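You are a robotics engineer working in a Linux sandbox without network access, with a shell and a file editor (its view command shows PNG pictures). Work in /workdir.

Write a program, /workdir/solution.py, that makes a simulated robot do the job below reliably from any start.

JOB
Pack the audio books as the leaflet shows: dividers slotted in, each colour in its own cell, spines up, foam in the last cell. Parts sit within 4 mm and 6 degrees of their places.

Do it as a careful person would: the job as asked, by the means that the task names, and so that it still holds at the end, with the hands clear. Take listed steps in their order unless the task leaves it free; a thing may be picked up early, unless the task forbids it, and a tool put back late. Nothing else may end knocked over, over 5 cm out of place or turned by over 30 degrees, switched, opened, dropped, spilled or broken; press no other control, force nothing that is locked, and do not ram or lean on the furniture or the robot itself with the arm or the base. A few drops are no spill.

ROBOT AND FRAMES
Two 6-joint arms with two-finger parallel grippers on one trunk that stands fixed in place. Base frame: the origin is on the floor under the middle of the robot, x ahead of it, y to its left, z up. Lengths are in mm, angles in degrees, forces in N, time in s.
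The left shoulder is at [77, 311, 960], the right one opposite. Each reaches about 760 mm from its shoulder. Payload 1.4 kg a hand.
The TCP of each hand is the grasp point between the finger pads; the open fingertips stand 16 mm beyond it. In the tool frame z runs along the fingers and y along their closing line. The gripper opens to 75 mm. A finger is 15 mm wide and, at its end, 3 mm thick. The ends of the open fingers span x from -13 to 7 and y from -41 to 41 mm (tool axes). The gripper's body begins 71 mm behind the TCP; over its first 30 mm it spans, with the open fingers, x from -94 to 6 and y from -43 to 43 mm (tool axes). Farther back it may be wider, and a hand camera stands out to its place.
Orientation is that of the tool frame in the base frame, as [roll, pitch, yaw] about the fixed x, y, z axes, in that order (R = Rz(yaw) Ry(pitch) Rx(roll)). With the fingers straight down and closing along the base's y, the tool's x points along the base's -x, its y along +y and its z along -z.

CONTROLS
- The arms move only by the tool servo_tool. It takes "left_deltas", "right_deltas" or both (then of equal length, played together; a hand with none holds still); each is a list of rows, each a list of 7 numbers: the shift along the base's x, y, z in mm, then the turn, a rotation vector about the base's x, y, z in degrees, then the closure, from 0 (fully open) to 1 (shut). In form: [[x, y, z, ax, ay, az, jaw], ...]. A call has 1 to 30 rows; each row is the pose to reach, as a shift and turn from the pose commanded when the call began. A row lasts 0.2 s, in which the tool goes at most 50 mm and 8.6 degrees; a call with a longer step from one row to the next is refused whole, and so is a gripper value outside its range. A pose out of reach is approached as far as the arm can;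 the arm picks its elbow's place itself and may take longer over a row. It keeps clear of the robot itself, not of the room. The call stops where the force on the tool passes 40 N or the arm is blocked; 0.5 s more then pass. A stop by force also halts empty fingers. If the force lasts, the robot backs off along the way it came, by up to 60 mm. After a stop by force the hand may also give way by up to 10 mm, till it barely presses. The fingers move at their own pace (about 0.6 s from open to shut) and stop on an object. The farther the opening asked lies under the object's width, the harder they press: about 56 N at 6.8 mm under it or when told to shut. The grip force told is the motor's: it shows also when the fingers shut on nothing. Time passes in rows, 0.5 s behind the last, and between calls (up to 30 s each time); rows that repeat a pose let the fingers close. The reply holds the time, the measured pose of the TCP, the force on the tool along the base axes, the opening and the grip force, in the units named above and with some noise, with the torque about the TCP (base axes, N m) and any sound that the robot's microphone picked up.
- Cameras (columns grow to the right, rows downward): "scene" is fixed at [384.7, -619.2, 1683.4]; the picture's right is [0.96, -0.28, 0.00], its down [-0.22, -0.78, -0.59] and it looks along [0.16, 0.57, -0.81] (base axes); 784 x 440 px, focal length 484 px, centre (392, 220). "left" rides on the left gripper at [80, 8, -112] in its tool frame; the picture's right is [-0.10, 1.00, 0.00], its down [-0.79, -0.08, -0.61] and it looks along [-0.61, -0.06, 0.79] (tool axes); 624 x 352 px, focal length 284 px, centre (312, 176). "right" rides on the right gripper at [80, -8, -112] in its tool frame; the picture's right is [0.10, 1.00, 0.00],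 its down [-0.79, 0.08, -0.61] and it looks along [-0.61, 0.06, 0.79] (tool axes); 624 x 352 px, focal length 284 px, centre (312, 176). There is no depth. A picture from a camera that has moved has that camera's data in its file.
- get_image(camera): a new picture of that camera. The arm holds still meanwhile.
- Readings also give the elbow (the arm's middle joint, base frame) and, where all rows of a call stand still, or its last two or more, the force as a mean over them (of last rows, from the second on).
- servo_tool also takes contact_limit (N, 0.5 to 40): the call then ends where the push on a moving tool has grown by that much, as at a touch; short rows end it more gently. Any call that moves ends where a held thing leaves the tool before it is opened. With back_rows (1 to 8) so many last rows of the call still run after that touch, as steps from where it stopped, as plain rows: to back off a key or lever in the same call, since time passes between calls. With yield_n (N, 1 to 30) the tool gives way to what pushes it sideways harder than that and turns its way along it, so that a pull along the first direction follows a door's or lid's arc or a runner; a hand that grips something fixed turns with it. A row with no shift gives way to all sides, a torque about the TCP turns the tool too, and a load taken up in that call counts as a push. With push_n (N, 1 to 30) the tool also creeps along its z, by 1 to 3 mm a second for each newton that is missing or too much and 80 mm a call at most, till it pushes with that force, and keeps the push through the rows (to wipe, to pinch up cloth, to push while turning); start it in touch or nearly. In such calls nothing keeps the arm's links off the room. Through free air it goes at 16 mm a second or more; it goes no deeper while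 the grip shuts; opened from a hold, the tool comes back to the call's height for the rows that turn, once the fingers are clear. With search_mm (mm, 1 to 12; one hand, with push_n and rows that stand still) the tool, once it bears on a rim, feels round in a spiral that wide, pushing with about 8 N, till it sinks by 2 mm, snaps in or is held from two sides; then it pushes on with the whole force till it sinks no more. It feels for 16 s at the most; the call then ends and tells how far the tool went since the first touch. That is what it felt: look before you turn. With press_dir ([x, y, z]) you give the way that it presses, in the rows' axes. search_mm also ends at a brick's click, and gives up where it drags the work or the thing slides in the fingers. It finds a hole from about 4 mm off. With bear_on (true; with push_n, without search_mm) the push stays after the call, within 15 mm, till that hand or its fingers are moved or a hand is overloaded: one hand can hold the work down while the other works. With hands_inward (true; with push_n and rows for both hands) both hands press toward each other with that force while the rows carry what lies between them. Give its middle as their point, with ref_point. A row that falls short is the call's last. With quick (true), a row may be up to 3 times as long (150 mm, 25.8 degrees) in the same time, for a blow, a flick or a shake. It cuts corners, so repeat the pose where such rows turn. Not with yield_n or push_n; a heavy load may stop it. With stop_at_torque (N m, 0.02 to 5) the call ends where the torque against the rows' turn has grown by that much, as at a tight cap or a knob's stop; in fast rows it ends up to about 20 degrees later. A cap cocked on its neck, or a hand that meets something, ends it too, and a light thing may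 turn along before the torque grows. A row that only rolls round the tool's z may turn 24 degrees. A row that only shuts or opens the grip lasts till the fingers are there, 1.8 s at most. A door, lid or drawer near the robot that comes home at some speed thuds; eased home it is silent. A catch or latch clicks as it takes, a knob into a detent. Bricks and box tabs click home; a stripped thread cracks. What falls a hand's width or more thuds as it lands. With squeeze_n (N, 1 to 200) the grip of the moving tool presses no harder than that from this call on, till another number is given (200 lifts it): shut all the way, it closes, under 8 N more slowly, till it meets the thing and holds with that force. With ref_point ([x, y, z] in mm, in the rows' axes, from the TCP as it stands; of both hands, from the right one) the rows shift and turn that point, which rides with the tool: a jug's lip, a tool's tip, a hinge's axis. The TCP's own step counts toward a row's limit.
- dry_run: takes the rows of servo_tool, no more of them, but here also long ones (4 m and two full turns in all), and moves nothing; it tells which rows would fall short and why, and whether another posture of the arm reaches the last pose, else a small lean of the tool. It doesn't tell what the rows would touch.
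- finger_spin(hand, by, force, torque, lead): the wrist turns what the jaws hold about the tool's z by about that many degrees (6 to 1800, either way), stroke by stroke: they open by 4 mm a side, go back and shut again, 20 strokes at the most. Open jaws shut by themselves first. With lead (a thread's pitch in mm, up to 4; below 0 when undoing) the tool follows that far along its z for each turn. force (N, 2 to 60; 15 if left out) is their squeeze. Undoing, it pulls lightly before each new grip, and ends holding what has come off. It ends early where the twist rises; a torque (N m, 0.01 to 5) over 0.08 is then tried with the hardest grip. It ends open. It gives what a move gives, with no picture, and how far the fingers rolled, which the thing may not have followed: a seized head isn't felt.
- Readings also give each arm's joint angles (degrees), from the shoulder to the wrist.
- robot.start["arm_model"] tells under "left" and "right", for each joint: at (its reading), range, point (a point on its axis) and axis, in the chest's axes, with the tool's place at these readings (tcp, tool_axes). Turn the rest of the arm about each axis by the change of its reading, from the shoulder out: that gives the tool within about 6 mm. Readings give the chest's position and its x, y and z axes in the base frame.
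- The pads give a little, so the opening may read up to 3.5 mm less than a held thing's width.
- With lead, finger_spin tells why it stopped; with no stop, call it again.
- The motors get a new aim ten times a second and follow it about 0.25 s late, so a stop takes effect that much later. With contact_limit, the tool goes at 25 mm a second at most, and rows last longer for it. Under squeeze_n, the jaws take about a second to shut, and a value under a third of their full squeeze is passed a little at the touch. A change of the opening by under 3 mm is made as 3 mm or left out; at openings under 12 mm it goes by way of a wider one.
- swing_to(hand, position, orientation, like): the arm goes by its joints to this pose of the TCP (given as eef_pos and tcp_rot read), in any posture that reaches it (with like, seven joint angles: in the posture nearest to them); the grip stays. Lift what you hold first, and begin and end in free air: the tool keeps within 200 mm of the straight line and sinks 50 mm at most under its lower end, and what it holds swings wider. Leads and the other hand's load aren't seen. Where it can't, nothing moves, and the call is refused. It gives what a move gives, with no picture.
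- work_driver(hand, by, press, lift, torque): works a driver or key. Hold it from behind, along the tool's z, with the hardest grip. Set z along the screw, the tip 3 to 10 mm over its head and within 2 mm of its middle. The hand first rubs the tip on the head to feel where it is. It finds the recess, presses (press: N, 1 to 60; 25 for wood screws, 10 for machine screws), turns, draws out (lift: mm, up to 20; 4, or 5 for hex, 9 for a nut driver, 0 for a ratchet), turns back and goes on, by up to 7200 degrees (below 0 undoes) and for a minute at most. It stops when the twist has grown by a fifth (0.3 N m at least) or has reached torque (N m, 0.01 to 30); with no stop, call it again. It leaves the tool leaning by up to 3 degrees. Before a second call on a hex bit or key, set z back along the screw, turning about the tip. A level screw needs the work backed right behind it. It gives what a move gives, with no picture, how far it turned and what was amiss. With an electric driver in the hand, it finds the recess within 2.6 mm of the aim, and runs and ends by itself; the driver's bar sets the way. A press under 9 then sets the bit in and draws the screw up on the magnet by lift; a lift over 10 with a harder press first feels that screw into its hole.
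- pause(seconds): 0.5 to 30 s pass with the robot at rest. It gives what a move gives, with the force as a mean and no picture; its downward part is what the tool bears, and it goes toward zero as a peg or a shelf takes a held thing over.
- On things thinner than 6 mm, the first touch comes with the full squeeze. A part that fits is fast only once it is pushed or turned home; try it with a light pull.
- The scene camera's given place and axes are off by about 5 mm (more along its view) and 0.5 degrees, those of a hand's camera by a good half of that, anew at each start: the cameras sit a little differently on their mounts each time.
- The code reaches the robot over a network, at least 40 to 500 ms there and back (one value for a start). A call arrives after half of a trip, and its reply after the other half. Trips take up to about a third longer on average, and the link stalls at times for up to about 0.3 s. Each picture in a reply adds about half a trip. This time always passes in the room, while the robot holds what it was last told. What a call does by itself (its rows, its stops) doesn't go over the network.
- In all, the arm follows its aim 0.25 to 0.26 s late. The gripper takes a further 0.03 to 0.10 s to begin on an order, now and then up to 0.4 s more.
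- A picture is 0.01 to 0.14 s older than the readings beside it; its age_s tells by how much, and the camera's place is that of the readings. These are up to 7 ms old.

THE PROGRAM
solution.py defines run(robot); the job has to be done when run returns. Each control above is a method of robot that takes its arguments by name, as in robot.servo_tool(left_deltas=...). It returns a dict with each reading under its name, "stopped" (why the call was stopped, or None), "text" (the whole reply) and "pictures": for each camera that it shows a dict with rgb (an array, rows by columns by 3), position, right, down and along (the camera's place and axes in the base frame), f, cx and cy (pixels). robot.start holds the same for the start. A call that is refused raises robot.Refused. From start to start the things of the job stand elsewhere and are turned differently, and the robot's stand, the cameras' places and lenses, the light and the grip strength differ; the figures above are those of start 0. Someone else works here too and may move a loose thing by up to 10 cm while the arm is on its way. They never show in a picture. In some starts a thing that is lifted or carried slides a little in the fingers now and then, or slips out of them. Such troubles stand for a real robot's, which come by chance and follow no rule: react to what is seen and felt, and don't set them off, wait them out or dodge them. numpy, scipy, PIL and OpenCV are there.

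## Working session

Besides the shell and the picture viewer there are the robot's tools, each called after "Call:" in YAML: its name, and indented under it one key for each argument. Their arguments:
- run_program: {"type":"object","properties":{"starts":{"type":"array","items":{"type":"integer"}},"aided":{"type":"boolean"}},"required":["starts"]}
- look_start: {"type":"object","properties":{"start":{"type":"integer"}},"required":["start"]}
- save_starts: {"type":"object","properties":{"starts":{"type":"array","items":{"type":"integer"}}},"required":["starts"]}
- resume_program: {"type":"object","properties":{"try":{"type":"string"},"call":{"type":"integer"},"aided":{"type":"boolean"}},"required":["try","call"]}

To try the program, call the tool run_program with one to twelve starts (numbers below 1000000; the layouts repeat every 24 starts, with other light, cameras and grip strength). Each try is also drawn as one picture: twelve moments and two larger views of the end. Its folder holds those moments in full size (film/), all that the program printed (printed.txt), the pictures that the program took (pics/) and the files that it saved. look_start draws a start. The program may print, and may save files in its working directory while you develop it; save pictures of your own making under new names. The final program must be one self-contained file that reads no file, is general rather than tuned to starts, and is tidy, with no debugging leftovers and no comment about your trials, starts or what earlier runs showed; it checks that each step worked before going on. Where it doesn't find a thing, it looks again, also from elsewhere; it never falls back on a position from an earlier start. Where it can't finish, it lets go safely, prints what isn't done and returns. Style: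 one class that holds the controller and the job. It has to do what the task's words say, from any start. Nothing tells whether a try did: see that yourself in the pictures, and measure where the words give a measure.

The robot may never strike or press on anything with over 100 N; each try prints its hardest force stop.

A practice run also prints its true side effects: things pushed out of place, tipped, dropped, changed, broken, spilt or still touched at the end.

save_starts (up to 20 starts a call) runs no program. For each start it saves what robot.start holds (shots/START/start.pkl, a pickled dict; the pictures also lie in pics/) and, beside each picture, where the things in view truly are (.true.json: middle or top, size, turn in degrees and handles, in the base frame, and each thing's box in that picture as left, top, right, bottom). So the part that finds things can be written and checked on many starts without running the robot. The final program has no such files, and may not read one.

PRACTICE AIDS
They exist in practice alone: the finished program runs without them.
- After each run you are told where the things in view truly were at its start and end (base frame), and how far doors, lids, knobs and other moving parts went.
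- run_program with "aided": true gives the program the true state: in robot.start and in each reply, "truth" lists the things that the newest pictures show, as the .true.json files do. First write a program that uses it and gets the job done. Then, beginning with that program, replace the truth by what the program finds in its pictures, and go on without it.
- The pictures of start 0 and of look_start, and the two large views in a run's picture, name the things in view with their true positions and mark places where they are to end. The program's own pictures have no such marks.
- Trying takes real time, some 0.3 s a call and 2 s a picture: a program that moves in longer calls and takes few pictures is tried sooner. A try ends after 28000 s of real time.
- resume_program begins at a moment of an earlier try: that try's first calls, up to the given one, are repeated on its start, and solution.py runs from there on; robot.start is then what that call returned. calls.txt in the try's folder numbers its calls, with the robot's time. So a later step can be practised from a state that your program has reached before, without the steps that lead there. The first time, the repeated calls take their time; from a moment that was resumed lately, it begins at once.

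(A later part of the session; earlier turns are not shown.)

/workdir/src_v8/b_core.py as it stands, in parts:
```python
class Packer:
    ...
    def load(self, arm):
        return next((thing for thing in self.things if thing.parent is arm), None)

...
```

View /workdir/v/m.png

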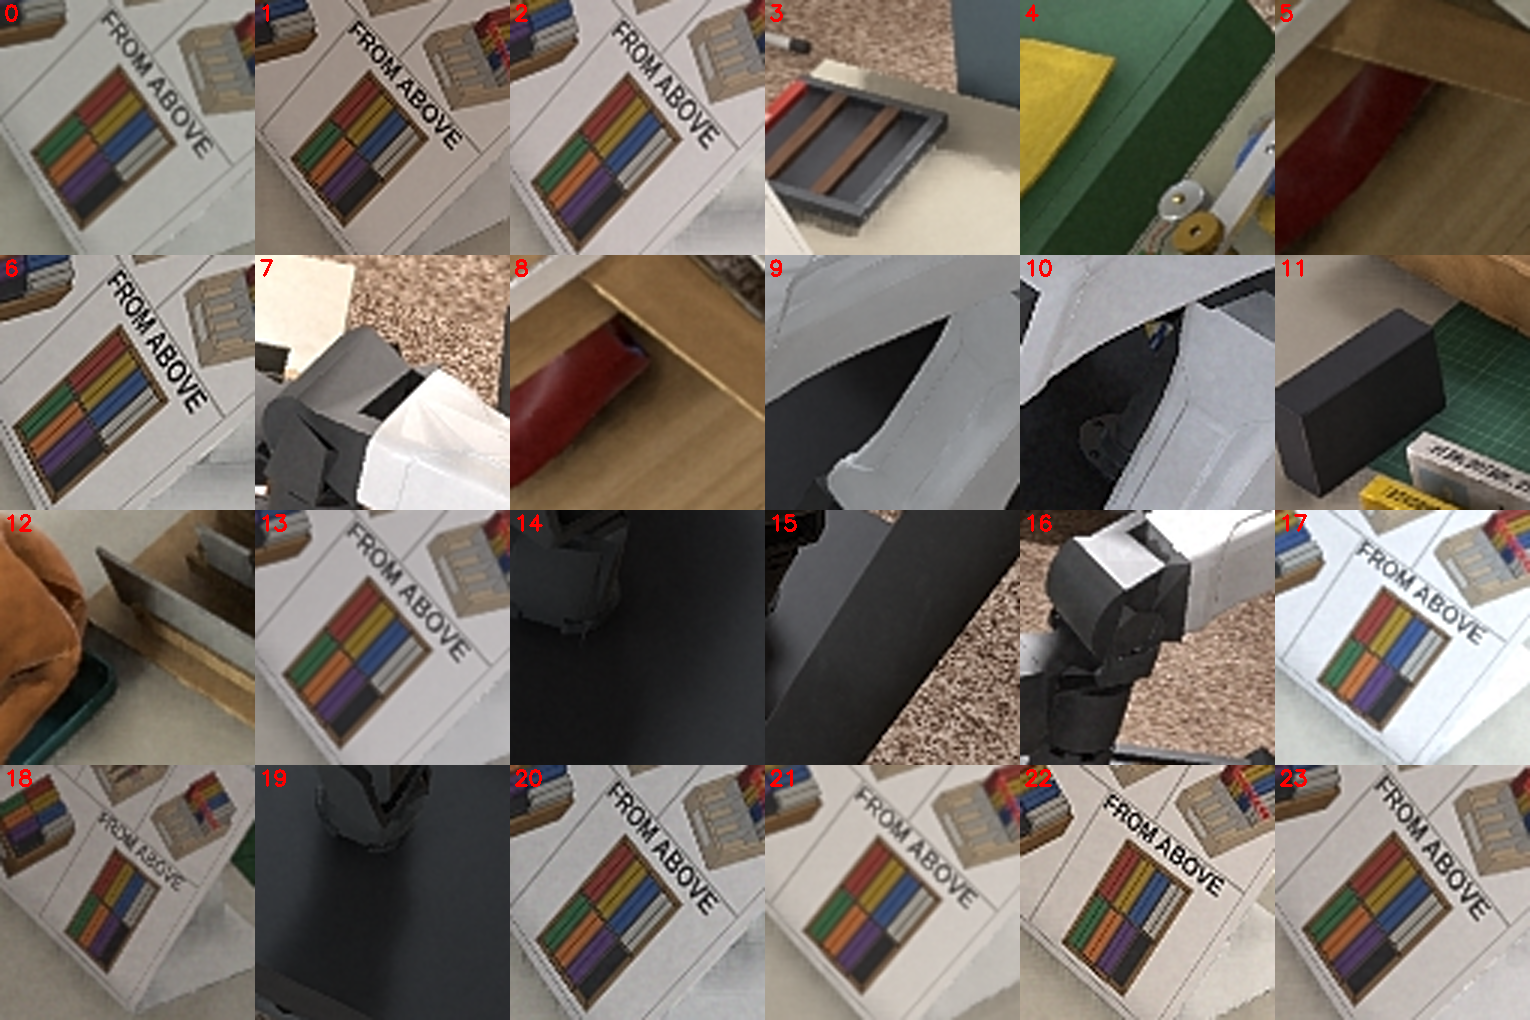

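```bash
cd /workdir && python3 - <<'EOF'
import cv2,glob,numpy as np,json
tiles=[]
for k in (3,4,5,7,8,9,10,11,12,14,15,16,19):
    a=cv2.imread(f'shots/{k}/pics/000_scene.png');j=json.load(open(f'shots/{k}/pics/000_scene.json'))
    if k==3: print(j)
    c=j.get('camera',j) if isinstance(j.get('camera',j),dict) else j
    P=np.array([880,0,830])-np.array(c['position']);z=P@c['along']
    x,y=int(c['cx']+c['f']*(P@c['right'])/z),int(c['cy']+c['f']*(P@c['down'])/z)
    a=cv2.copyMakeBorder(a,200,200,200,200,0)[y+200-110:y+200+110,x+200-110:x+200+110]
    a=cv2.resize(a,(385,385),interpolation=cv2.INTER_CUBIC);cv2.putText(a,str(k),(4,20),0,0.7,(0,0,255),2);tiles.append(a)
tiles+=[tiles[0]*0]*2
cv2.imwrite('v/m.png',np.vstack([np.hstack(tiles[i:i+5]) for i in range(0,15,5)]))
EOF
```

```text
{'position': [258.0, 649.8, 1651.6], 'right': [-0.916, -0.4011, 0.0], 'down': [-0.3099, 0.7078, -0.6348], 'along': [0.2546, -0.5815, -0.7727], 'f': 476.3, 'cx': 392.0, 'cy': 220.0, 'age_s': 0.068}
```

View /workdir/v/m.png

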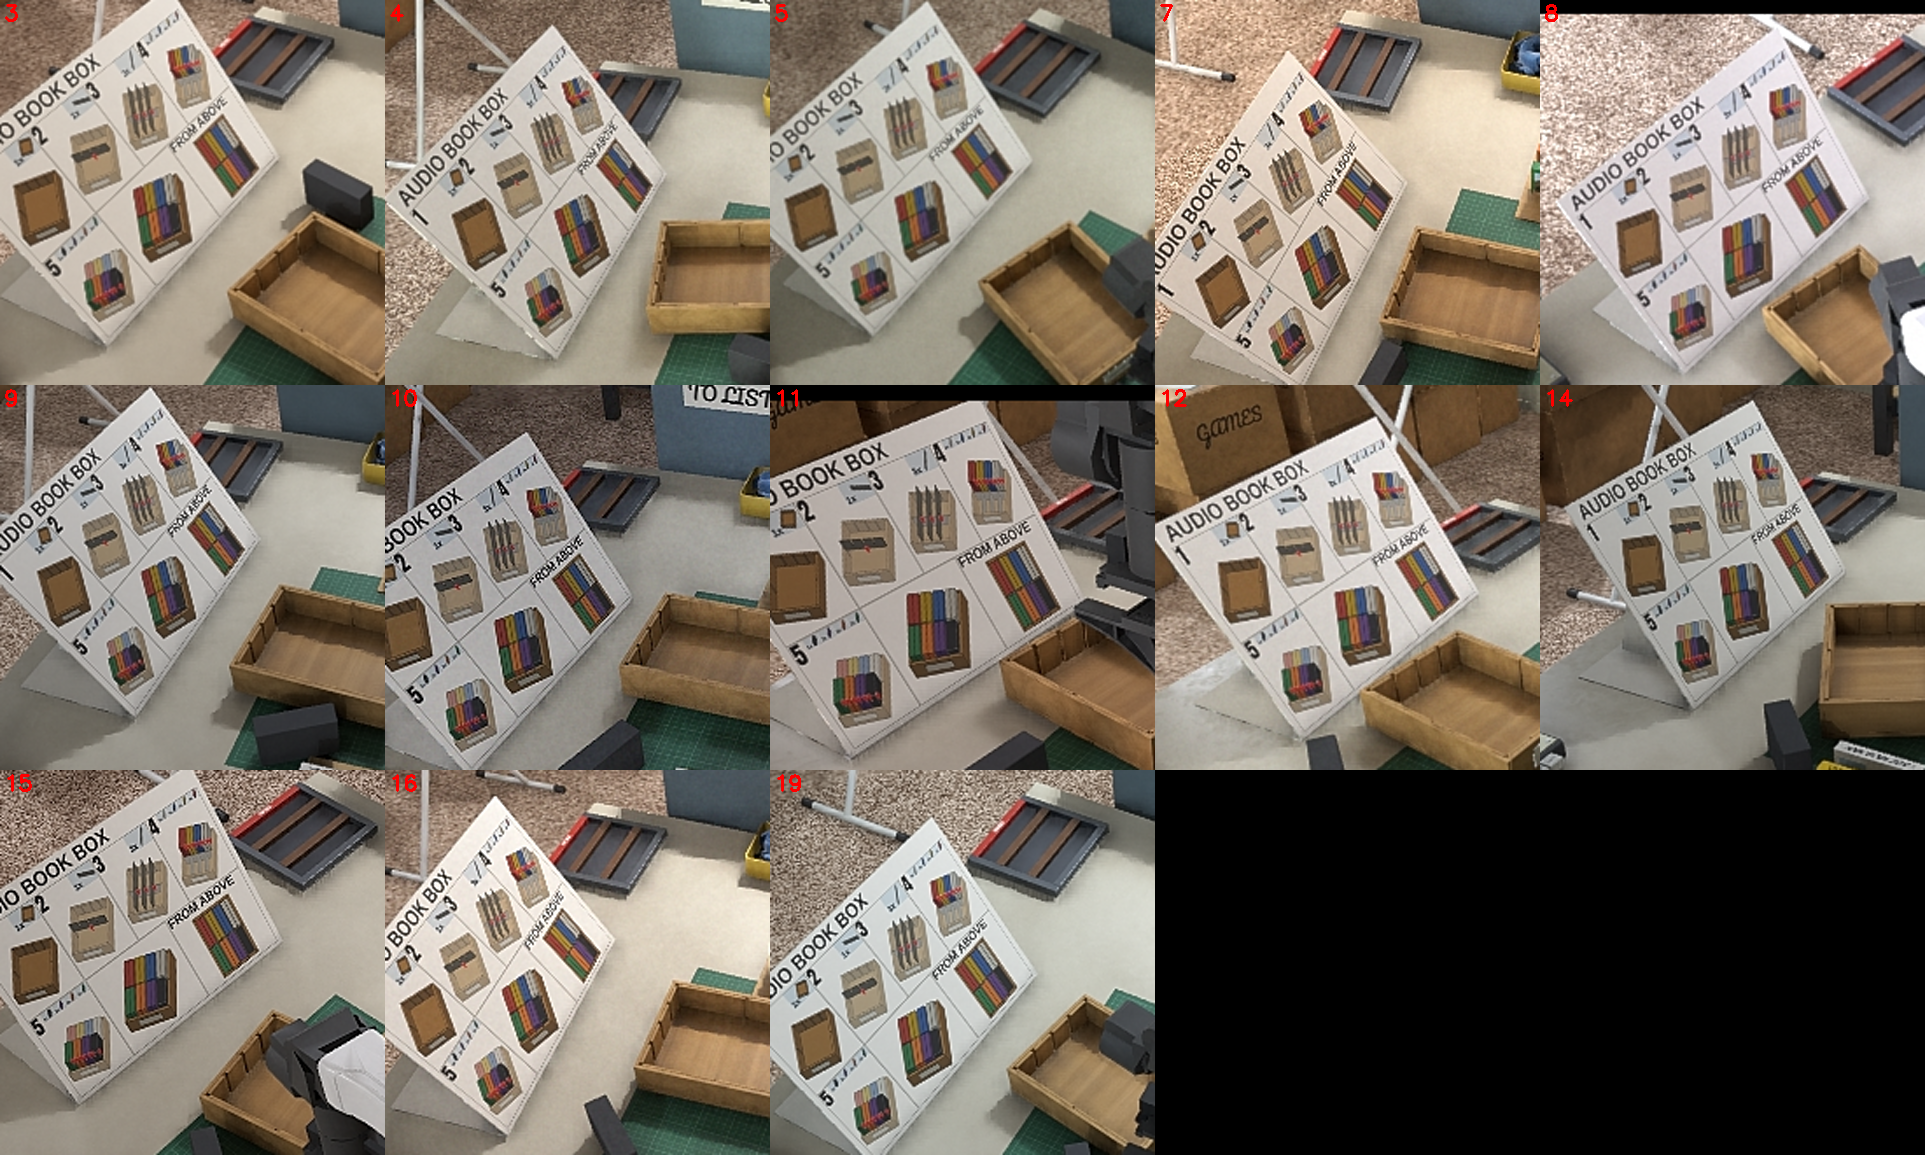

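```bash
cd /workdir && sed -n 60,400p src/a_head.py
```

```text
    """A bundle of named values."""

    def __init__(self, **values):
        self.__dict__.update(values)


class Trouble(Exception):
    """A step that could not be done."""


class Postponed(Trouble):
    """A step that is not worth trying again before something else has been done."""


# ---------------------------------------------------------------- geometry

def pose(shift=(0, 0, 0), turn=(0, 0, 0)):
    """A 4x4 transform from a shift and a rotation vector."""
    matrix = np.eye(4)
    matrix[:3, :3] = cv2.Rodrigues(np.radians(np.asarray(turn, float)))[0]
    matrix[:3, 3] = shift
    return matrix


def poses(shifts, turns):
    matrices = np.tile(np.eye(4), (len(shifts), 1, 1))
    matrices[:, :3, :3], matrices[:, :3, 3] = turns.as_matrix(), shifts
    return matrices


def twist(matrix):
    """The shift and the rotation vector of a transform."""
    return np.r_[matrix[:3, 3], Rotation.from_matrix(matrix[:3, :3]).as_rotvec(degrees=True)]


def inverse(matrix):
    result = np.eye(4)
    result[:3, :3] = matrix[:3, :3].T
    result[:3, 3] = -result[:3, :3] @ matrix[:3, 3]
    return result


def apply(matrix, points):
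    return np.asarray(points, float) @ matrix[:3, :3].T + matrix[:3, 3]


def offset(start, end):
    """Shift and turn from one pose to another, both along the base axes."""
    step = end @ inverse(start)
    return np.r_[end[:3, 3] - start[:3, 3], twist(step)[3:]]


def moved(matrix, shift=(0, 0, 0), turn=(0, 0, 0)):
    """A pose shifted and turned about its own origin, along the base axes."""
    result = pose(turn=turn) @ matrix
    result[:3, 3] = matrix[:3, 3] + shift
    return result


def heading(matrix):
    return np.degrees(np.arctan2(matrix[1, 0], matrix[0, 0]))


def hand_pose(position, azimuth=0.0, tilt=0.0):
    """Fingers down, then tilted towards the azimuth, in which the hand's camera looks."""
    return pose(position, (0, 0, azimuth)) @ pose(turn=(0, 180 - tilt, 0))


# ---------------------------------------------------------------- shapes
# A shape is an array of cuboids (lowest and highest corner). Its origin is the
# middle of its underside, x runs along it and z is up.

def block(x, y, z):
    return np.sort(np.array([x, y, z], float)).T


def box_shape():
    length, width = BOX_HALF
    inner_x, inner_y, gap = length - WALL, width - WALL, GROOVE / 2
    stops = np.r_[LINER - inner_y, [k * PITCH + side * gap for k in (-1, 0, 1) for side in (-1, 1)],
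                  inner_y - LINER].reshape(-1, 2)
    blocks = [block((-length, length), (-width, width), (0, FLOOR))]
    for side in (-1, 1):
        blocks.append(block((-length, length), (side * inner_y, side * width), (0, RIM)))
        blocks.append(block((side * inner_x, side * length), (-width, width), (0, RIM)))
        blocks += [block((end * gap, end * (inner_x - LINER)),
                         (side * (inner_y - LINER), side * inner_y), (FLOOR, RIM)) for end in (-1, 1)]
        blocks += [block((side * (inner_x - LINER), side * inner_x), span, (FLOOR, RIM))
                   for span in stops]
    return np.array(blocks)


def part_shape(kind):
    length, thickness, height = SIZES[kind]
    across = (-thickness / 2, thickness / 2)
    if kind not in ("comb", "cross"):
        return np.array([block((-length / 2, length / 2), across, (0, height))])
    slots = (-PITCH, 0, PITCH) if kind == "comb" else (0,)
    stops = np.r_[-length / 2, [slot + side * GROOVE / 2 for slot in slots for side in (-1, 1)],
                  length / 2].reshape(-1, 2)
    back = (0, height / 2) if kind == "comb" else (height / 2, height)
    return np.array([block((-length / 2, length / 2), across, back)]
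                    + [block(span, across, (0, height)) for span in stops])


def rack_slots(side):
    """Where the cassettes and the dividers stand on a rack; side is +1 for the left one."""
    cassettes = [(x, side * y) for y in (-100, -60, -20, 20) for x in (-66, 66)]
    del cassettes[1]
    return cassettes, [(0, side * 67), (0, side * 107)]


def rack_shape(side):
    blocks = [block((-RACK_HALF[0], RACK_HALF[0]), (-RACK_HALF[1], RACK_HALF[1]), (0, BOARD))]
    for slots, half, gap in zip(rack_slots(side), (50, 100), (9.5, 2.5)):
        blocks += [block((x - half, x + half), (y + k * gap, y + k * (gap + 3)), (BOARD, BOARD + 14))
                   for x, y in slots for k in (-1, 1)]
    return np.array(blocks)


def finger_drop(tilt):
    """How far the lowest corner of a fingertip is below the TCP at this tilt."""
    return 16 * np.cos(np.radians(tilt)) + 7 * np.sin(np.radians(tilt))


def top_grip(size, along, tilt, lean=0.0, bite=BITE, spare=19.0):
    """The hand's pose in a block's frame, and its opening, for a grip over the block's top.

    A hand that leans to one side turns the block as it closes.
    """
    _, thickness, height = size
    half, cos, sin = thickness / 2, np.cos(np.radians(lean)), abs(np.sin(np.radians(lean)))
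    tips = half * (cos - sin) - bite
    far, near = half * (cos + sin), (tips * sin - half) / cos
    middle = (along, np.sign(lean) * (far + near) / 2, tips + finger_drop(tilt))
    return (pose((0, 0, height - half), (lean, 0, 0)) @ hand_pose(middle, 0, tilt),
            min(far - near + spare, OPENING))


def rolled(kind, roll):
    """A part as a block that stands on one of its long sides: its frame in the part's, and its size."""
    length, thickness, height = SIZES[kind]
    size = (length, height, thickness) if roll % 180 else SIZES[kind]
    return pose((0, 0, height / 2), (roll, 0, 0)) @ pose((0, 0, -size[2] / 2)), size


def hand_hulls(opening):
    """Corner points of the two fingers, the gripper's body and the camera, in the tool frame."""
    finger = np.array([(7, 0, 16), (-13, 0, 16), (7, 3, 16), (-13, 3, 16), (7, 0, -71),
                       (-94, 0, -71), (-94, 25, -71), (7, 25, -60), (7, 25, -90)], float)
    return ([(finger + (0, opening / 2, 0)) * (1, side, 1) for side in (-1, 1)]
            + [CUBE * (51, 46, 21) + (-44, 0, -89), CUBE * (50, 18, 16) + (50, 0, -116)])


def hand_points(opening):
    """Points all over the hand, in the tool frame."""
    return np.vstack([np.linspace(hull[a], hull[b], 9) for hull in hand_hulls(opening)
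                      for a, b in itertools.combinations(range(len(hull)), 2)])


def gap_to_hand(points, opening):
    """About how far points, given in a hand's frame, stay from that hand."""
    planes = [ConvexHull(hull).equations for hull in hand_hulls(opening)]
    return min((points @ each[:, :3].T + each[:, 3]).max(1).min() for each in planes)


def corners(shape):
    low, high = shape[:, 0].min(0), shape[:, 1].max(0)
    return np.array(list(itertools.product(*zip(low, high))))


def footprint(shape):
    return corners(shape)[-1, :2]


def clearance(first, first_half, second, second_half):
    """The gap between rectangles given by (x, y, heading) and half sizes; below 0 they overlap."""
    first, second = np.asarray(first, float), np.asarray(second, float)
    between = (second[..., 0] - first[..., 0]) + 1j * (second[..., 1] - first[..., 1])
    turn = np.radians(second[..., 2] - first[..., 2])
    cos, sin, gaps = np.abs(np.cos(turn)), np.abs(np.sin(turn)), []
    for place, own, other in ((first, first_half, second_half), (second, second_half, first_half)):
        local = between * np.exp(-1j * np.radians(place[..., 2]))
        gaps += [np.abs(local.real) - own[0] - cos * other[0] - sin * other[1],
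                 np.abs(local.imag) - own[1] - sin * other[0] - cos * other[1]]
    return np.max(gaps, axis=0)


def edge_points(shape, spacing):
    """Points on the cuboids' edges, with direction, edge number and the two face normals."""
    rows = []
    for low, high in shape:
        for axis, ends in itertools.product(range(3), itertools.product((0, 1), repeat=2)):
            count = max(1, int((high[axis] - low[axis]) / spacing))
            points, normals = np.empty((count, 3)), np.zeros(3)
            points[:, axis] = low[axis] + (np.arange(count) + 0.5) / count * (high[axis] - low[axis])
            for other, end in zip(np.delete(np.arange(3), axis), ends):
                points[:, other] = (low, high)[end][other]
                normals[other] = 2 * end - 1
            rows.append(np.c_[points, np.tile(np.r_[np.eye(3)[axis], normals, len(rows)], (count, 1))])
    rows = np.vstack(rows)
    return Record(point=rows[:, :3], along=rows[:, 3:6], normals=rows[:, 6:9],
                  edge=rows[:, 9].astype(int))


def face_points(size, spacing):
    """Points on the faces of a block around the origin, each with its share of the area along the normal."""
    counts, rows = np.ceil(size / spacing).astype(int), []
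    for axis, side in itertools.product(range(3), (-1, 1)):
        lines = [(np.arange(count) + 0.5) / count - 0.5 for count in counts]
        lines[axis] = [side / 2]
        area = side * np.eye(3)[axis] * np.prod(np.delete(size / counts, axis))
        rows += [np.r_[size * point, area] for point in itertools.product(*lines)]
    return Record(point=np.array(rows)[:, :3], area=np.array(rows)[:, 3:])


def cast(origin, directions, solids):
    """Depth, solid and face axis that each ray meets first; solids are (pose, shape) pairs."""
    depth = np.full(len(directions), np.inf)
    solid, face = np.full((2, len(directions)), -1)
    for number, (matrix, shape) in enumerate(solids):
        start = apply(inverse(matrix), origin)
        local = directions @ matrix[:3, :3]
        slope = 1 / np.where(np.abs(local) < 1e-9, 1e-9, local)
        bounds = (corners(shape)[[0, -1], None] - start) * slope
        rays = np.flatnonzero(bounds.min(0).max(1) < bounds.max(0).min(1))
        low, high = ((shape[:, k] - start) * slope[rays, None] for k in (0, 1))
        entry = np.minimum(low, high)
        near, far = entry.max(2), np.maximum(low, high).min(2)
        near = np.where((near < far) & (near > 0), near, np.inf)
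        first = (np.arange(len(rays)), near.argmin(1))
        closer = near[first] < depth[rays]
        rays = rays[closer]
        depth[rays], solid[rays], face[rays] = near[first][closer], number, entry[first].argmax(1)[closer]
    return depth, solid, face


# ---------------------------------------------------------------- pictures

def camera_pose(picture):
    matrix = np.eye(4)
    axes = np.transpose([picture["right"], picture["down"], picture["along"]])
    matrix[:3, :3], matrix[:3, 3] = Rotation.from_matrix(axes).as_matrix(), picture["position"]
    return matrix


def prepared(view):
    """Adds to a view what the edge fits work on: log colours with the hue stressed, and edge maps."""
    log = np.log(view.rgb + 20)
    view.features = np.ascontiguousarray(2 * log - 1.4 * log.mean(2, keepdims=True))
    view.coarse, view.fine = edge_maps(view.features, view.hidden)
    return view


def hue(rgb):
    """Red over green and green over blue, as logarithms."""
    return -np.diff(np.log(np.asarray(rgb, np.float32) + 12), axis=-1)


def project(view, points):
    """Pixels of points that are given in the camera's frame."""
    return view.focal * points[..., :2] / np.maximum(points[..., 2:], 1.0) + view.centre


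def look_up(maps, pixels, layer=0):
    """Values of a stack of maps at the nearest pixels; zero outside the picture."""
    _, height, width = maps.shape
    column, row = np.rint(pixels[..., 0]).astype(np.int32), np.rint(pixels[..., 1]).astype(np.int32)
    inside = (column >= 0) & (column < width) & (row >= 0) & (row < height)
    return maps.take((layer * height + row) * width + column, mode="clip") * inside


def blurred(image, sigma):
    return cv2.GaussianBlur(image, (0, 0), sigma)


def edge_maps(features, hidden):
    """How much each pixel looks like an edge, for twelve directions, coarse and fine."""
    smooth = blurred(features, 0.8)
    gx, gy = cv2.Sobel(smooth, -1, 1, 0) / 8, cv2.Sobel(smooth, -1, 0, 1) / 8
    xx, xy, yy = (np.einsum("ijk,ijk->ij", a, b) for a, b in ((gx, gx), (gx, gy), (gy, gy)))
    power = [np.sqrt(np.abs(c * c * xx + 2 * c * s * xy + s * s * yy)) for c, s in
             ((np.float32(np.cos(a)), np.float32(np.sin(a))) for a in np.arange(12) * np.pi / 12)]
    coarse, fine = [], []
    for k in range(12):
        edge = np.tanh(np.maximum(power[k] - 1.5 * power[k - 6], 0) / 0.06)
        clutter = 0.7 * blurred(edge, 6)
        coarse.append(1.6 * (blurred(edge, 2) - clutter) * ~hidden)
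        fine.append((blurred(edge, 0.7) - clutter) * ~hidden)
    return np.array(coarse), np.array(fine)


def direction_layer(normals):
    return np.rint(np.arctan2(normals[:, 1], normals[:, 0]) * 12 / np.pi).astype(np.int32) % 12


def nearest_edges(features, pixels, normals, reach):
    """Distance along each normal to the likeliest edge, and how clear that edge is."""
    steps = np.arange(-2 * reach - 1, 2 * reach + 1.1, 0.5)
    tangents = normals @ [[0, -1], [1, 0]]
    profile = 0
    for slide in (-1.5, -0.5, 0.5, 1.5):
        grid = ((pixels + slide * tangents)[:, None] + steps[:, None] * normals[:, None])
        profile = profile + cv2.remap(features, grid.astype(np.float32), None, cv2.INTER_CUBIC,
                                      borderMode=cv2.BORDER_REPLICATE) / 4
    contrast = np.linalg.norm(profile[:, 4:] - profile[:, :-4], axis=2)
    before, peak, after = contrast[:, :-2], contrast[:, 1:-1], contrast[:, 2:]
    steps = steps[3:-3]
    merit = ((peak >= before) & (peak > after)) * np.tanh(peak / 0.4) * np.exp(-0.5 * (steps / reach) ** 2)
    best = (np.arange(len(merit)), merit.argmax(1))
    before, peak, after, found = before[best], peak[best], after[best], merit[best] > 0
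    shift = steps[best[1]] + 0.25 * (before - after) / np.minimum(before - 2 * peak + after, -1e-6)
    return np.where(found, shift, 0), found * np.tanh(peak / 0.2) ** 2
```

```bash
cd /workdir && cat src/b_core.py
```

```text
class Packer:
    """The controller and the job."""

    def __init__(self, robot):
        self.robot = robot
        self.random = np.random.default_rng(0)
        self.mean, self.covariance = np.zeros(0), np.zeros((0, 0))
        self.things, self.parts, self.racks = [], [], []
        self.box = self.foam = self.label_side = None
        self.certain = self.add_states(np.zeros(6))
        self.arms = [self.make_arm(name, side) for name, side in (("left", 1), ("right", -1))]
        self.scene = self.make_camera("scene", None, [6, 6, 8, 0.5, 0.5, 0.5])
        self.prior = self.mean.copy(), self.covariance.copy()

    # ------------------------------------------------------------ the filter

    def add_states(self, spread):
        known = len(self.mean)
        self.mean = np.r_[self.mean, np.zeros(len(spread))]
        self.covariance = np.pad(self.covariance, (0, len(spread)))
        self.covariance[known:, known:] = np.diag(np.square(spread))
        return np.arange(known, len(self.mean))

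    def add_thing(self, kind, shape, parent, place, spread):
        thing = Record(kind=kind, name=kind, shape=shape, parent=parent, place=place, match=0.0, lost=False,
                       states=self.add_states(spread))
        self.things.append(thing)
        return thing

    def frame(self, thing, mean=None):
        """The true pose of a thing, camera or hand in the base frame."""
        mean = self.mean if mean is None else mean
        if thing is None:
            return np.eye(4)
        error = mean[thing.states]
        if thing.kind == "arm":
            return self.true_pose(thing, thing.angles, thing.reading, error)
        return self.frame(thing.parent, mean) @ thing.place @ pose(error[:3], error[3:])

    def sensitivity(self, thing, known):
        """How a frame moves, along its own axes, with each state; known is a cache."""
        if thing is None:
            return np.zeros((6, len(self.mean)))
        if id(thing) not in known:
            back = inverse(self.frame(thing))
            rows = self.carried(back @ self.frame(thing.parent), self.sensitivity(thing.parent, known))
            if thing.kind == "arm":
                for state in thing.states:
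                    mean = self.mean.copy()
                    mean[state] += 0.1
                    rows[:, state] = twist(back @ self.frame(thing, mean)) / 0.1
            else:
                rows[:, thing.states] = np.eye(6)
            known[id(thing)] = rows
        return known[id(thing)]

    @staticmethod
    def carried(matrix, rows):
        """Small motions of a frame, seen in another frame in which the first has this pose."""
        turn = matrix[:3, :3] @ rows[3:]
        return np.vstack([matrix[:3, :3] @ rows[:3] + np.cross(matrix[:3, 3], np.radians(turn).T).T, turn])

    def relative(self, thing, base, mean=None):
        return inverse(self.frame(base, mean)) @ self.frame(thing, mean)

    def relative_sensitivity(self, thing, base, known):
        return (self.sensitivity(thing, known)
                - self.carried(self.relative(base, thing), self.sensitivity(base, known)))

    def attach(self, thing, parent):
        """From now on the thing rides with this parent."""
        change = np.eye(len(self.mean))
        change[thing.states] = self.relative_sensitivity(thing, parent, {})
        self.covariance = change @ self.covariance @ change.T
        thing.place, thing.parent = self.relative(thing, parent), parent
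        self.mean[thing.states] = 0

    def reframe(self, thing, change):
        """Describes a symmetrical thing in another of its frames."""
        error, rates = self.mean[thing.states], self.carried(inverse(change), np.eye(6))
        thing.place = thing.place @ pose(error[:3], error[3:]) @ change
        self.mean[thing.states] = 0
        self.covariance[thing.states] = rates @ self.covariance[thing.states]
        self.covariance[:, thing.states] = self.covariance[:, thing.states] @ rates.T

    def loosen(self, thing, spread, pivot=(0, 0, 0)):
        """Allows for an unseen shift of a thing and a turn about this point of it."""
        noise = self.carried(pose(pivot), np.diag(np.asarray(spread, float)))
        self.covariance[np.ix_(thing.states[-6:], thing.states[-6:])] += noise @ noise.T

    def reset(self, thing, parent, place, spread, axes=slice(None)):
        """Gives a thing a new place and forgets what was known about these axes of it."""
        thing.parent, thing.place, thing.lost = parent, place, False
        self.mean[thing.states] = 0
        self.covariance[thing.states[axes]] = 0
        self.covariance[:, thing.states[axes]] = 0
        self.loosen(thing, spread)

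    def lose(self, thing):
        """Notes that a thing isn't where it was thought to be."""
        self.reset(thing, None, self.frame(thing), np.zeros(6))
        thing.lost = True

    def known(self):
        return [thing for thing in self.things if not thing.lost and not (thing.parent and thing.parent.lost)]

    def standing(self):
        return [thing for thing in self.known() if thing.parent not in self.arms]

    def family(self, parent):
        return [parent] + [part for part in self.parts if part.parent is parent]

    def load(self, arm):
        return next((thing for thing in self.things if thing.parent is arm), None)

    def ground(self, thing):
        """A thing's x, y and heading."""
        matrix = self.frame(thing)
        return np.array([*matrix[:2, 3], heading(matrix)])

    # ------------------------------------------------------------ the arms

    # Spread of an arm's errors: joint zeros, joint gains, sag under gravity, shift and
    # lean of its base, and a remainder at the hand that changes with the posture.
    ARM_SPREAD = np.r_[[1, 1, 1, 3, 3, 3], [0.25] * 6, [0.4] * 3, [8, 8, 8, 0.3, 0.3],
                       [0.9] * 3, [0.18] * 3]

    def make_arm(self, name, side):
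        start = self.robot.start
        model = start["arm_model"][name]
        chest = np.eye(4)
        chest[:3, :3], chest[:3, 3] = np.transpose(start["chest axes"]), start["chest position"]
        home = np.eye(4)
        home[:3, :3], home[:3, 3] = np.transpose(model["tool_axes"]), model["tcp"]
        limits = np.array(model["range"])
        joints = np.flatnonzero(limits[:, 1] > limits[:, 0])
        axes = np.array(model["axis"])[joints] @ chest[:3, :3].T
        arm = Record(kind="arm", name=name, side=side, parent=None, lost=False, joints=joints,
                     limits=limits[joints], zero=np.array(model["at"])[joints], home=chest @ home,
                     pivots=apply(chest, np.array(model["point"])[joints]),
                     axes=axes / np.linalg.norm(axes, axis=1)[:, None],
                     states=self.add_states(self.ARM_SPREAD), trim=np.zeros(6), held=0.0)
        self.take_reading(arm, start)
        arm.command, arm.opening, arm.seen_at = arm.reading, arm.width, arm.angles
        arm.camera = self.make_camera(name, arm, [2.5, 2.5, 2.5, 0.3, 0.3, 0.3])
        return arm

    @staticmethod
    def take_reading(arm, reply):
        arm.reading = np.eye(4)
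        arm.reading[:3, :3] = Rotation.from_euler("xyz", reply[arm.name + "_tcp_rot"], degrees=True).as_matrix()
        arm.reading[:3, 3] = reply[arm.name + "_eef_pos"]
        arm.posture = list(reply[arm.name + "_joint angles"])
        arm.angles = np.array(arm.posture)[arm.joints]
        arm.width = reply[arm.name + "_gripper_width"]

    @staticmethod
    def chain(arm, angles):
        """The hand's nominal pose and the joints' pivots and axes at these angles."""
        matrix, pivots, axes = np.eye(4), np.empty((6, 3)), np.empty((6, 3))
        for k, angle in enumerate(angles - arm.zero):
            pivots[k], axes[k] = apply(matrix, arm.pivots[k]), matrix[:3, :3] @ arm.axes[k]
            step = pose(turn=arm.axes[k] * angle)
            step[:3, 3] = arm.pivots[k] - step[:3, :3] @ arm.pivots[k]
            matrix = matrix @ step
        return matrix @ arm.home, pivots, axes

    def jacobian(self, arm, angles):
        """The hand's shift and turn for a degree of each joint."""
        hand, pivots, axes = self.chain(arm, angles)
        return np.vstack([np.radians(np.cross(axes, hand[:3, 3] - pivots).T), axes.T])

    def true_pose(self, arm, angles, reading, error):
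        nominal, pivots, axes = self.chain(arm, angles)
        levers = apply(nominal, (-30, 0, -100)) - pivots[1:4]
        bend = error[:6] + error[6:12] * (angles - arm.zero) / 60
        bend[1:4] += error[12:15] * np.cross(axes[1:4], levers)[:, 2] / (400, 300, 100)
        base = pose(arm.pivots[0] + error[15:18], (*error[18:20], 0)) @ pose(-arm.pivots[0])
        return (base @ self.chain(arm, angles + bend)[0] @ inverse(nominal) @ reading
                @ pose(error[20:23], error[23:]))

    def solve(self, arm, goal, angles=(0, 35, 85, 40, 90, 0)):
        """Joint angles for a nominal pose, and by how much they miss it."""
        angles, weights = np.array(angles, float), np.array([1, 1, 1, 3, 3, 3])
        for _ in range(25):
            miss = offset(self.chain(arm, angles)[0], goal) * weights
            if np.linalg.norm(miss) < 0.1:
                break
            rates = self.jacobian(arm, angles) * weights[:, None]
            step = np.linalg.solve(rates.T @ rates + 0.01 * np.eye(6), rates.T @ miss)
            step *= min(1, 35 / np.abs(step).max())
            angles = np.clip(angles + step, *arm.limits.T)
        return angles, np.linalg.norm(miss)

    def posture_for(self, arm, goal, rounds):
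        """The pose as it will be read, the joint angles and their miss when the hand truly has this pose."""
        reading = arm.reading @ inverse(self.frame(arm)) @ goal
        angles, miss = self.solve(arm, reading)
        for _ in range(rounds if miss < 30 else 0):
            reading = reading @ inverse(self.true_pose(arm, angles, reading, self.mean[arm.states])) @ goal
            angles, miss = self.solve(arm, reading, angles)
        return reading, angles, miss

    def as_read(self, arm, goal):
        """The reading to aim at for a true pose. The hand is tilted a little where the elbow would be stretched."""
        reading, angles, _ = self.posture_for(arm, goal, 2)
        for _ in range(4):
            if angles[2] > ELBOW:
                break
            reading = moved(reading, turn=np.cross((0, 0, 1), self.inward(arm, reading)))
            angles = self.solve(arm, reading)[0]
        return reading

    def joint_slack(self, arm, goal):
        """The degrees that the tightest joint has to spare at this true pose; below 0 it is out of reach."""
        _, angles, miss = self.posture_for(arm, goal, 1)
        return min(np.abs(arm.limits - angles[:, None]).min(), (angles[2] - ELBOW) / 2.2) - miss

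    def slack(self, arm, goal):
        """The joints' slack, or less where the hand comes near the robot's body."""
        points = apply(goal, np.vstack(hand_hulls(OPENING)))
        return min(self.joint_slack(arm, goal), np.max(points[:, ::2] - PLINTH, axis=1).min() / 2)

    def reaches(self, arm, goal, spare=6):
        return self.slack(arm, goal) > spare

    # ------------------------------------------------------------ seeing

    def make_camera(self, name, arm, spread):
        place = camera_pose(self.robot.start["pictures"][name])
        if arm is not None:
            place = inverse(arm.reading) @ place
        return Record(kind="camera", name=name, parent=arm, place=place, states=self.add_states(spread))

    def snap(self, camera):
        """Takes a picture and prepares it for fitting."""
        picture = self.robot.get_image(camera=camera.name)["pictures"][camera.name]
        if camera.parent is not None:
            self.renew_remainder(camera.parent, picture)
        view = Record(camera=camera, rgb=np.array(picture["rgb"], np.float32), focal=picture["f"],
                      centre=np.array([picture["cx"], picture["cy"]]) - 0.5)
        view.hidden = np.any([self.arm_mask(view, arm, self.frame(arm), arm.angles)
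                              for arm in self.arms], axis=0)
        return prepared(view)

    def renew_remainder(self, arm, picture):
        """The farther the arm has moved since its last picture, the less its remainder holds."""
        arm.reading = camera_pose(picture) @ inverse(arm.camera.place)
        kept = 0.98 * np.exp(-0.5 * np.sum((arm.angles - arm.seen_at) ** 2) / 30 ** 2)
        states, arm.seen_at = arm.states[-6:], arm.angles
        self.mean[states] *= kept
        self.covariance[states] *= kept
        self.covariance[:, states] *= kept
        self.covariance[states, states] += (1 - kept ** 2) * self.ARM_SPREAD[-6:] ** 2

    def arm_mask(self, view, arm, hand, angles):
        """The pixels that an arm may hide."""
        mask = np.zeros(view.rgb.shape[:2], np.uint8)
        hulls = hand_hulls(arm.width)
        if arm is view.camera.parent:
            del hulls[3:]
        else:
            links = np.vstack([apply(inverse(hand), self.chain(arm, angles)[1][1:5]), (-44, 0, -130)])
            hulls += [36 * CUBE + point for a, b in zip(links, links[1:]) for point in np.linspace(a, b, 7)]
        to_camera = inverse(self.frame(view.camera)) @ hand
        for hull in hulls:
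            points = apply(to_camera, hull)
            if points[:, 2].min() > 10:
                cv2.fillConvexPoly(mask, cv2.convexHull(project(view, points).astype(np.int32)), 1)
        return cv2.dilate(mask, np.ones((11, 11), np.uint8)) > 0

    def visible_edges(self, view, things, mean, alone=False):
        """Points on those edges of the things that the camera should see."""
        solids = {thing: (self.relative(thing, view.camera, mean), thing.shape)
                  for thing in things + ([] if alone else self.known())}
        columns = []
        for index, thing in enumerate(things):
            matrix = solids[thing][0]
            spacing = np.clip(4 * np.linalg.norm(matrix[:3, 3]) / view.focal, 2, 8)
            edges = edge_points(thing.shape, spacing)
            facing = ((apply(inverse(matrix), (0, 0, 0)) - edges.point) * edges.normals > 0).any(1)
            rough = (edges.point[:, 2] < 0.5) & (thing.parent is None)
            columns.append(np.c_[edges.point, edges.along, apply(matrix, edges.point),
                                 edges.along @ matrix[:3, :3].T, edges.edge + 1000 * index, rough][facing])
        rows = np.vstack(columns)
        pixels = project(view, rows[:, 6:9])
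        tangents = project(view, rows[:, 6:9] + 0.1 * rows[:, 9:12]) - pixels
        lengths = np.linalg.norm(tangents, axis=1)
        keep = ((rows[:, 8] > 25) & (lengths * rows[:, 8] > 0.025 * view.focal)
                & (pixels > 3).all(1) & (pixels < np.array(view.hidden.shape[::-1]) - 4).all(1))
        if not alone:
            keep &= ~look_up(view.hidden[None], pixels)
        rows, pixels, normals = rows[keep], pixels[keep], tangents[keep] / lengths[keep, None] @ [[0, 1], [-1, 0]]
        hits = [cast(np.zeros(3), np.c_[(pixels + k * normals - view.centre) / view.focal, np.ones(len(rows))],
                     list(solids.values())) for k in (-0.02, 0.02)]
        on = [(np.abs(depth - rows[:, 8]) < 0.5) & (solid == rows[:, 12] // 1000) for depth, solid, _ in hits]
        keep = ((on[0] | on[1]) & (np.minimum(hits[0][0], hits[1][0]) > rows[:, 8] - 0.5)
                & ~(on[0] & on[1] & (hits[0][2] == hits[1][2])))
        rows, crease = rows[keep], (on[0] & on[1])[keep]
        _, edge, counts = np.unique(rows[:, 12], return_inverse=True, return_counts=True)
        return Record(point=rows[:, :3], along=rows[:, 3:6], owner=(rows[:, 12] // 1000).astype(int),
                      count=counts[edge], rough=rows[:, 13] > 0, crease=crease,
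                      weight=np.where(crease, 0.4, 0.7) / np.sqrt(counts[edge] + 4))

    def edge_geometry(self, view, things, edges, mean):
        """Pixels and normals of edge points, and how they move with their thing."""
        matrices = np.array([self.relative(thing, view.camera, mean) for thing in things])[edges.owner]
        turns = matrices[:, :3, :3]
        points = np.einsum("nij,nj->ni", turns, edges.point) + matrices[:, :3, 3]
        depth = np.maximum(points[:, 2], 10)[:, None, None]
        rates = view.focal / depth * (turns[:, :2] - points[:, :2, None] / depth * turns[:, 2:])
        tangents = np.einsum("nij,nj->ni", rates, edges.along)
        normals = tangents / np.linalg.norm(tangents, axis=1)[:, None] @ [[0, 1], [-1, 0]]
        rates = np.concatenate([rates, np.radians(np.cross(edges.point[:, None], rates))], axis=2)
        return project(view, points), normals, rates, view.focal / depth[:, 0, 0]

    def fit(self, view, things, least=MATCH):
        """Fits the things' edges to a picture and learns from it if enough of them match.

        Returns the share that matches; it is not a number if the things are out of sight.
        """
        for thing in things:
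            thing.match = np.nan
        edges = self.visible_edges(view, things, self.mean)
        if len(edges.point) < 20:
            return np.nan
        values, vectors = np.linalg.eigh(self.covariance)
        root, known = vectors * np.sqrt(np.maximum(values, 0)), {}
        motions = np.vstack([self.relative_sensitivity(thing, view.camera, known) for thing in things]) @ root
        basis = np.linalg.svd(motions, full_matrices=False)[2].T
        problem = Record(view=view, things=things, root=root @ basis,
                         motions=(motions @ basis).reshape(len(things), 6, -1))
        results = [self.refine(problem, guess) for guess in self.guesses(problem, edges)]
        result = max(results, key=lambda result: result.score)
        if result.match >= least:
            shrink = np.eye(len(result.guess)) - np.linalg.inv(result.information)
            self.mean = self.mean + problem.root @ result.guess
            self.covariance = self.covariance - problem.root @ shrink @ problem.root.T
        for thing, match in zip(things, result.matches):
            thing.match = match
        return result.match

    def fit_loosely(self, view, things, doubts, least=MATCH + 0.04):
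        """Fits with more room for some things, given as the arguments of loosen. The room goes if it fails."""
        covariance = self.covariance.copy()
        for doubt in doubts:
            self.loosen(*doubt)
        match = self.fit(view, things, least)
        if not match >= least:
            self.covariance = covariance
        return match

    def measure(self, view, things):
        """Fits standing things. If they don't match, the arm or the box may be farther off than thought."""
        match = self.fit(view, things)
        if match < MATCH:
            doubts = [(self.box, STANDING * 6)]
            if view.camera.parent:
                doubts.append((view.camera.parent, (4, 4, 4, 1.2, 1.2, 1.2)))
            self.fit_loosely(view, self.standing(), doubts)
            match = self.fit(view, things, least=np.inf)
        return match

    def guesses(self, problem, edges):
        """The few best starting points for a fit, out of many drawn from what is known so far."""
        view = problem.view
        pixels, normals, rates, _ = self.edge_geometry(view, problem.things, edges, self.mean)
        chosen = self.random.permutation(len(pixels))[:350]
        rates = rates[chosen] @ problem.motions[edges.owner[chosen]]
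        pixels, normals = pixels[chosen].astype(np.float32), normals[chosen]
        weights = (edges.weight[chosen] * len(edges.weight) / len(chosen)).astype(np.float32)
        across = np.einsum("ni,nij->nj", normals, rates) / np.sqrt(len(chosen))
        _, spread, axes = np.linalg.svd(across, full_matrices=False)
        used = np.clip(np.sum(spread > 0.3), 1, 8)
        spread, axes, layers = spread[:used], axes[:used], direction_layer(normals)
        rates = (rates @ axes.T).reshape(-1, used).T.astype(np.float32)

        def score(maps, draws):
            shifted = (pixels + (part.astype(np.float32) @ rates).reshape(len(part), -1, 2)
                       for part in np.array_split(draws, len(draws) // 500 + 1))
            return (np.concatenate([look_up(maps, part, layers) @ weights for part in shifted])
                    - 0.3 * np.sum(draws ** 2, axis=1))

        count = int(np.clip(30 * np.prod(1 + spread / 1.5), 300, 16000))
        draws = np.vstack([np.zeros(used), 1.3 * self.random.normal(size=(count, used))])
        draws = draws[np.argsort(-score(view.coarse, draws))[:40 if count > 2000 else 12]]
        for maps, step in zip([view.coarse] * 4 + [view.fine] * 5, (2, 1.5, 1.5, 1, 1, 1, 0.7, 0.5, 0.4)):
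            noise = self.random.normal(size=(len(draws), 24, used)) * np.minimum(0.7 * step / spread, 0.5)
            noise[:, 0] = 0
            trials = draws[:, None] + noise
            scores = score(maps, trials.reshape(-1, used)).reshape(len(draws), -1)
            draws = trials[np.arange(len(draws)), scores.argmax(1)]
        best = []
        for draw in draws[np.argsort(-scores.max(1))]:
            if all(np.linalg.norm((draw - other) * spread) > 1.5 for other in best):
                best.append(draw)
        return [draw @ axes for draw in best[:3]]

    def refine(self, problem, guess):
        """Robust least squares on the distances between the model's edges and the picture's."""
        view, things = problem.view, problem.things
        for round_, reach in enumerate((2.5, 2.0, 1.5, 1.2)):
            mean = self.mean + problem.root @ guess
            if round_ == 0:
                edges = self.visible_edges(view, things, mean)
                if len(edges.point) < 20:
                    return Record(score=-np.inf, match=0.0, matches=[0.0] * len(things))
            pixels, normals, rates, scale = self.edge_geometry(view, things, edges, mean)
            gaps, clarity = nearest_edges(view.features, pixels, normals, reach)
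            rates = np.einsum("ni,nij->nj", np.einsum("ni,nij->nj", normals, rates), problem.motions[edges.owner])
            bias = (0.15 if view.camera.parent else 0.5) ** 2 + (np.where(edges.rough, 1.5, 0.15) * scale) ** 2
            trust = clarity / (0.3 ** 2 + 0.5 * edges.count * bias)
            step = np.zeros_like(guess)
            for _ in range(4):
                weights = trust / (1 + ((gaps - rates @ step) / (0.6 * reach)) ** 2) ** 2
                information = rates.T @ (rates * weights[:, None]) + np.eye(len(guess))
                step = np.linalg.solve(information, rates.T @ (weights * gaps) - guess)
            guess, gaps = guess + step, gaps - rates @ step
        agreement = clarity * np.exp(-0.5 * (gaps / 0.6) ** 2)
        counted = edges.weight * ~edges.rough
        sums, totals = (np.bincount(edges.owner, terms, len(things)) for terms in (agreement * counted, counted))
        return Record(guess=guess, information=information,
                      score=sums.sum() - 0.3 * guess @ guess, match=sums.sum() / max(totals.sum(), 1e-6),
                      matches=np.where(totals > 1, sums / np.maximum(totals, 1), np.nan))

    def sweep(self, view, thing, xs, ys, yaws, tint=None):
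        """Scores of a thing standing at each of a grid of places: by edges, and by its colour."""
        grid = np.array([(x, y, 0) for x in xs for y in ys], float)
        middle, scores = grid.mean(0), []
        to_camera = inverse(self.frame(view.camera))
        shifts = ((grid - middle) @ to_camera[:3, :3].T).astype(np.float32)[:, None]
        low, high = corners(thing.shape)[[0, -1]]
        inside = low + (high - low) * self.random.uniform(0.05, 0.95, (60, 3))
        kept = thing.parent, thing.place
        for yaw in yaws:
            thing.parent, thing.place = None, pose(middle + (0, 0, TABLE), (0, 0, yaw))
            edges = self.visible_edges(view, [thing], self.mean, alone=True)
            normals = self.edge_geometry(view, [thing], edges, self.mean)[1]
            chosen = self.random.permutation(len(normals))[:160]
            matrix = self.relative(thing, view.camera)
            pixels = project(view, apply(matrix, edges.point[chosen]).astype(np.float32) + shifts)
            weights = np.where(edges.crease[chosen], 0.5, 1)
            score = look_up(view.coarse, pixels, direction_layer(normals[chosen])) @ weights / weights.sum()
            if tint is not None:
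                score += look_up(tint[None], project(view, apply(matrix, inside) + shifts)).mean(1)
            scores.append(score)
        thing.parent, thing.place = kept
        places = [(*point[:2], yaw) for yaw in yaws for point in grid]
        return np.array(places), np.concatenate(scores)
```

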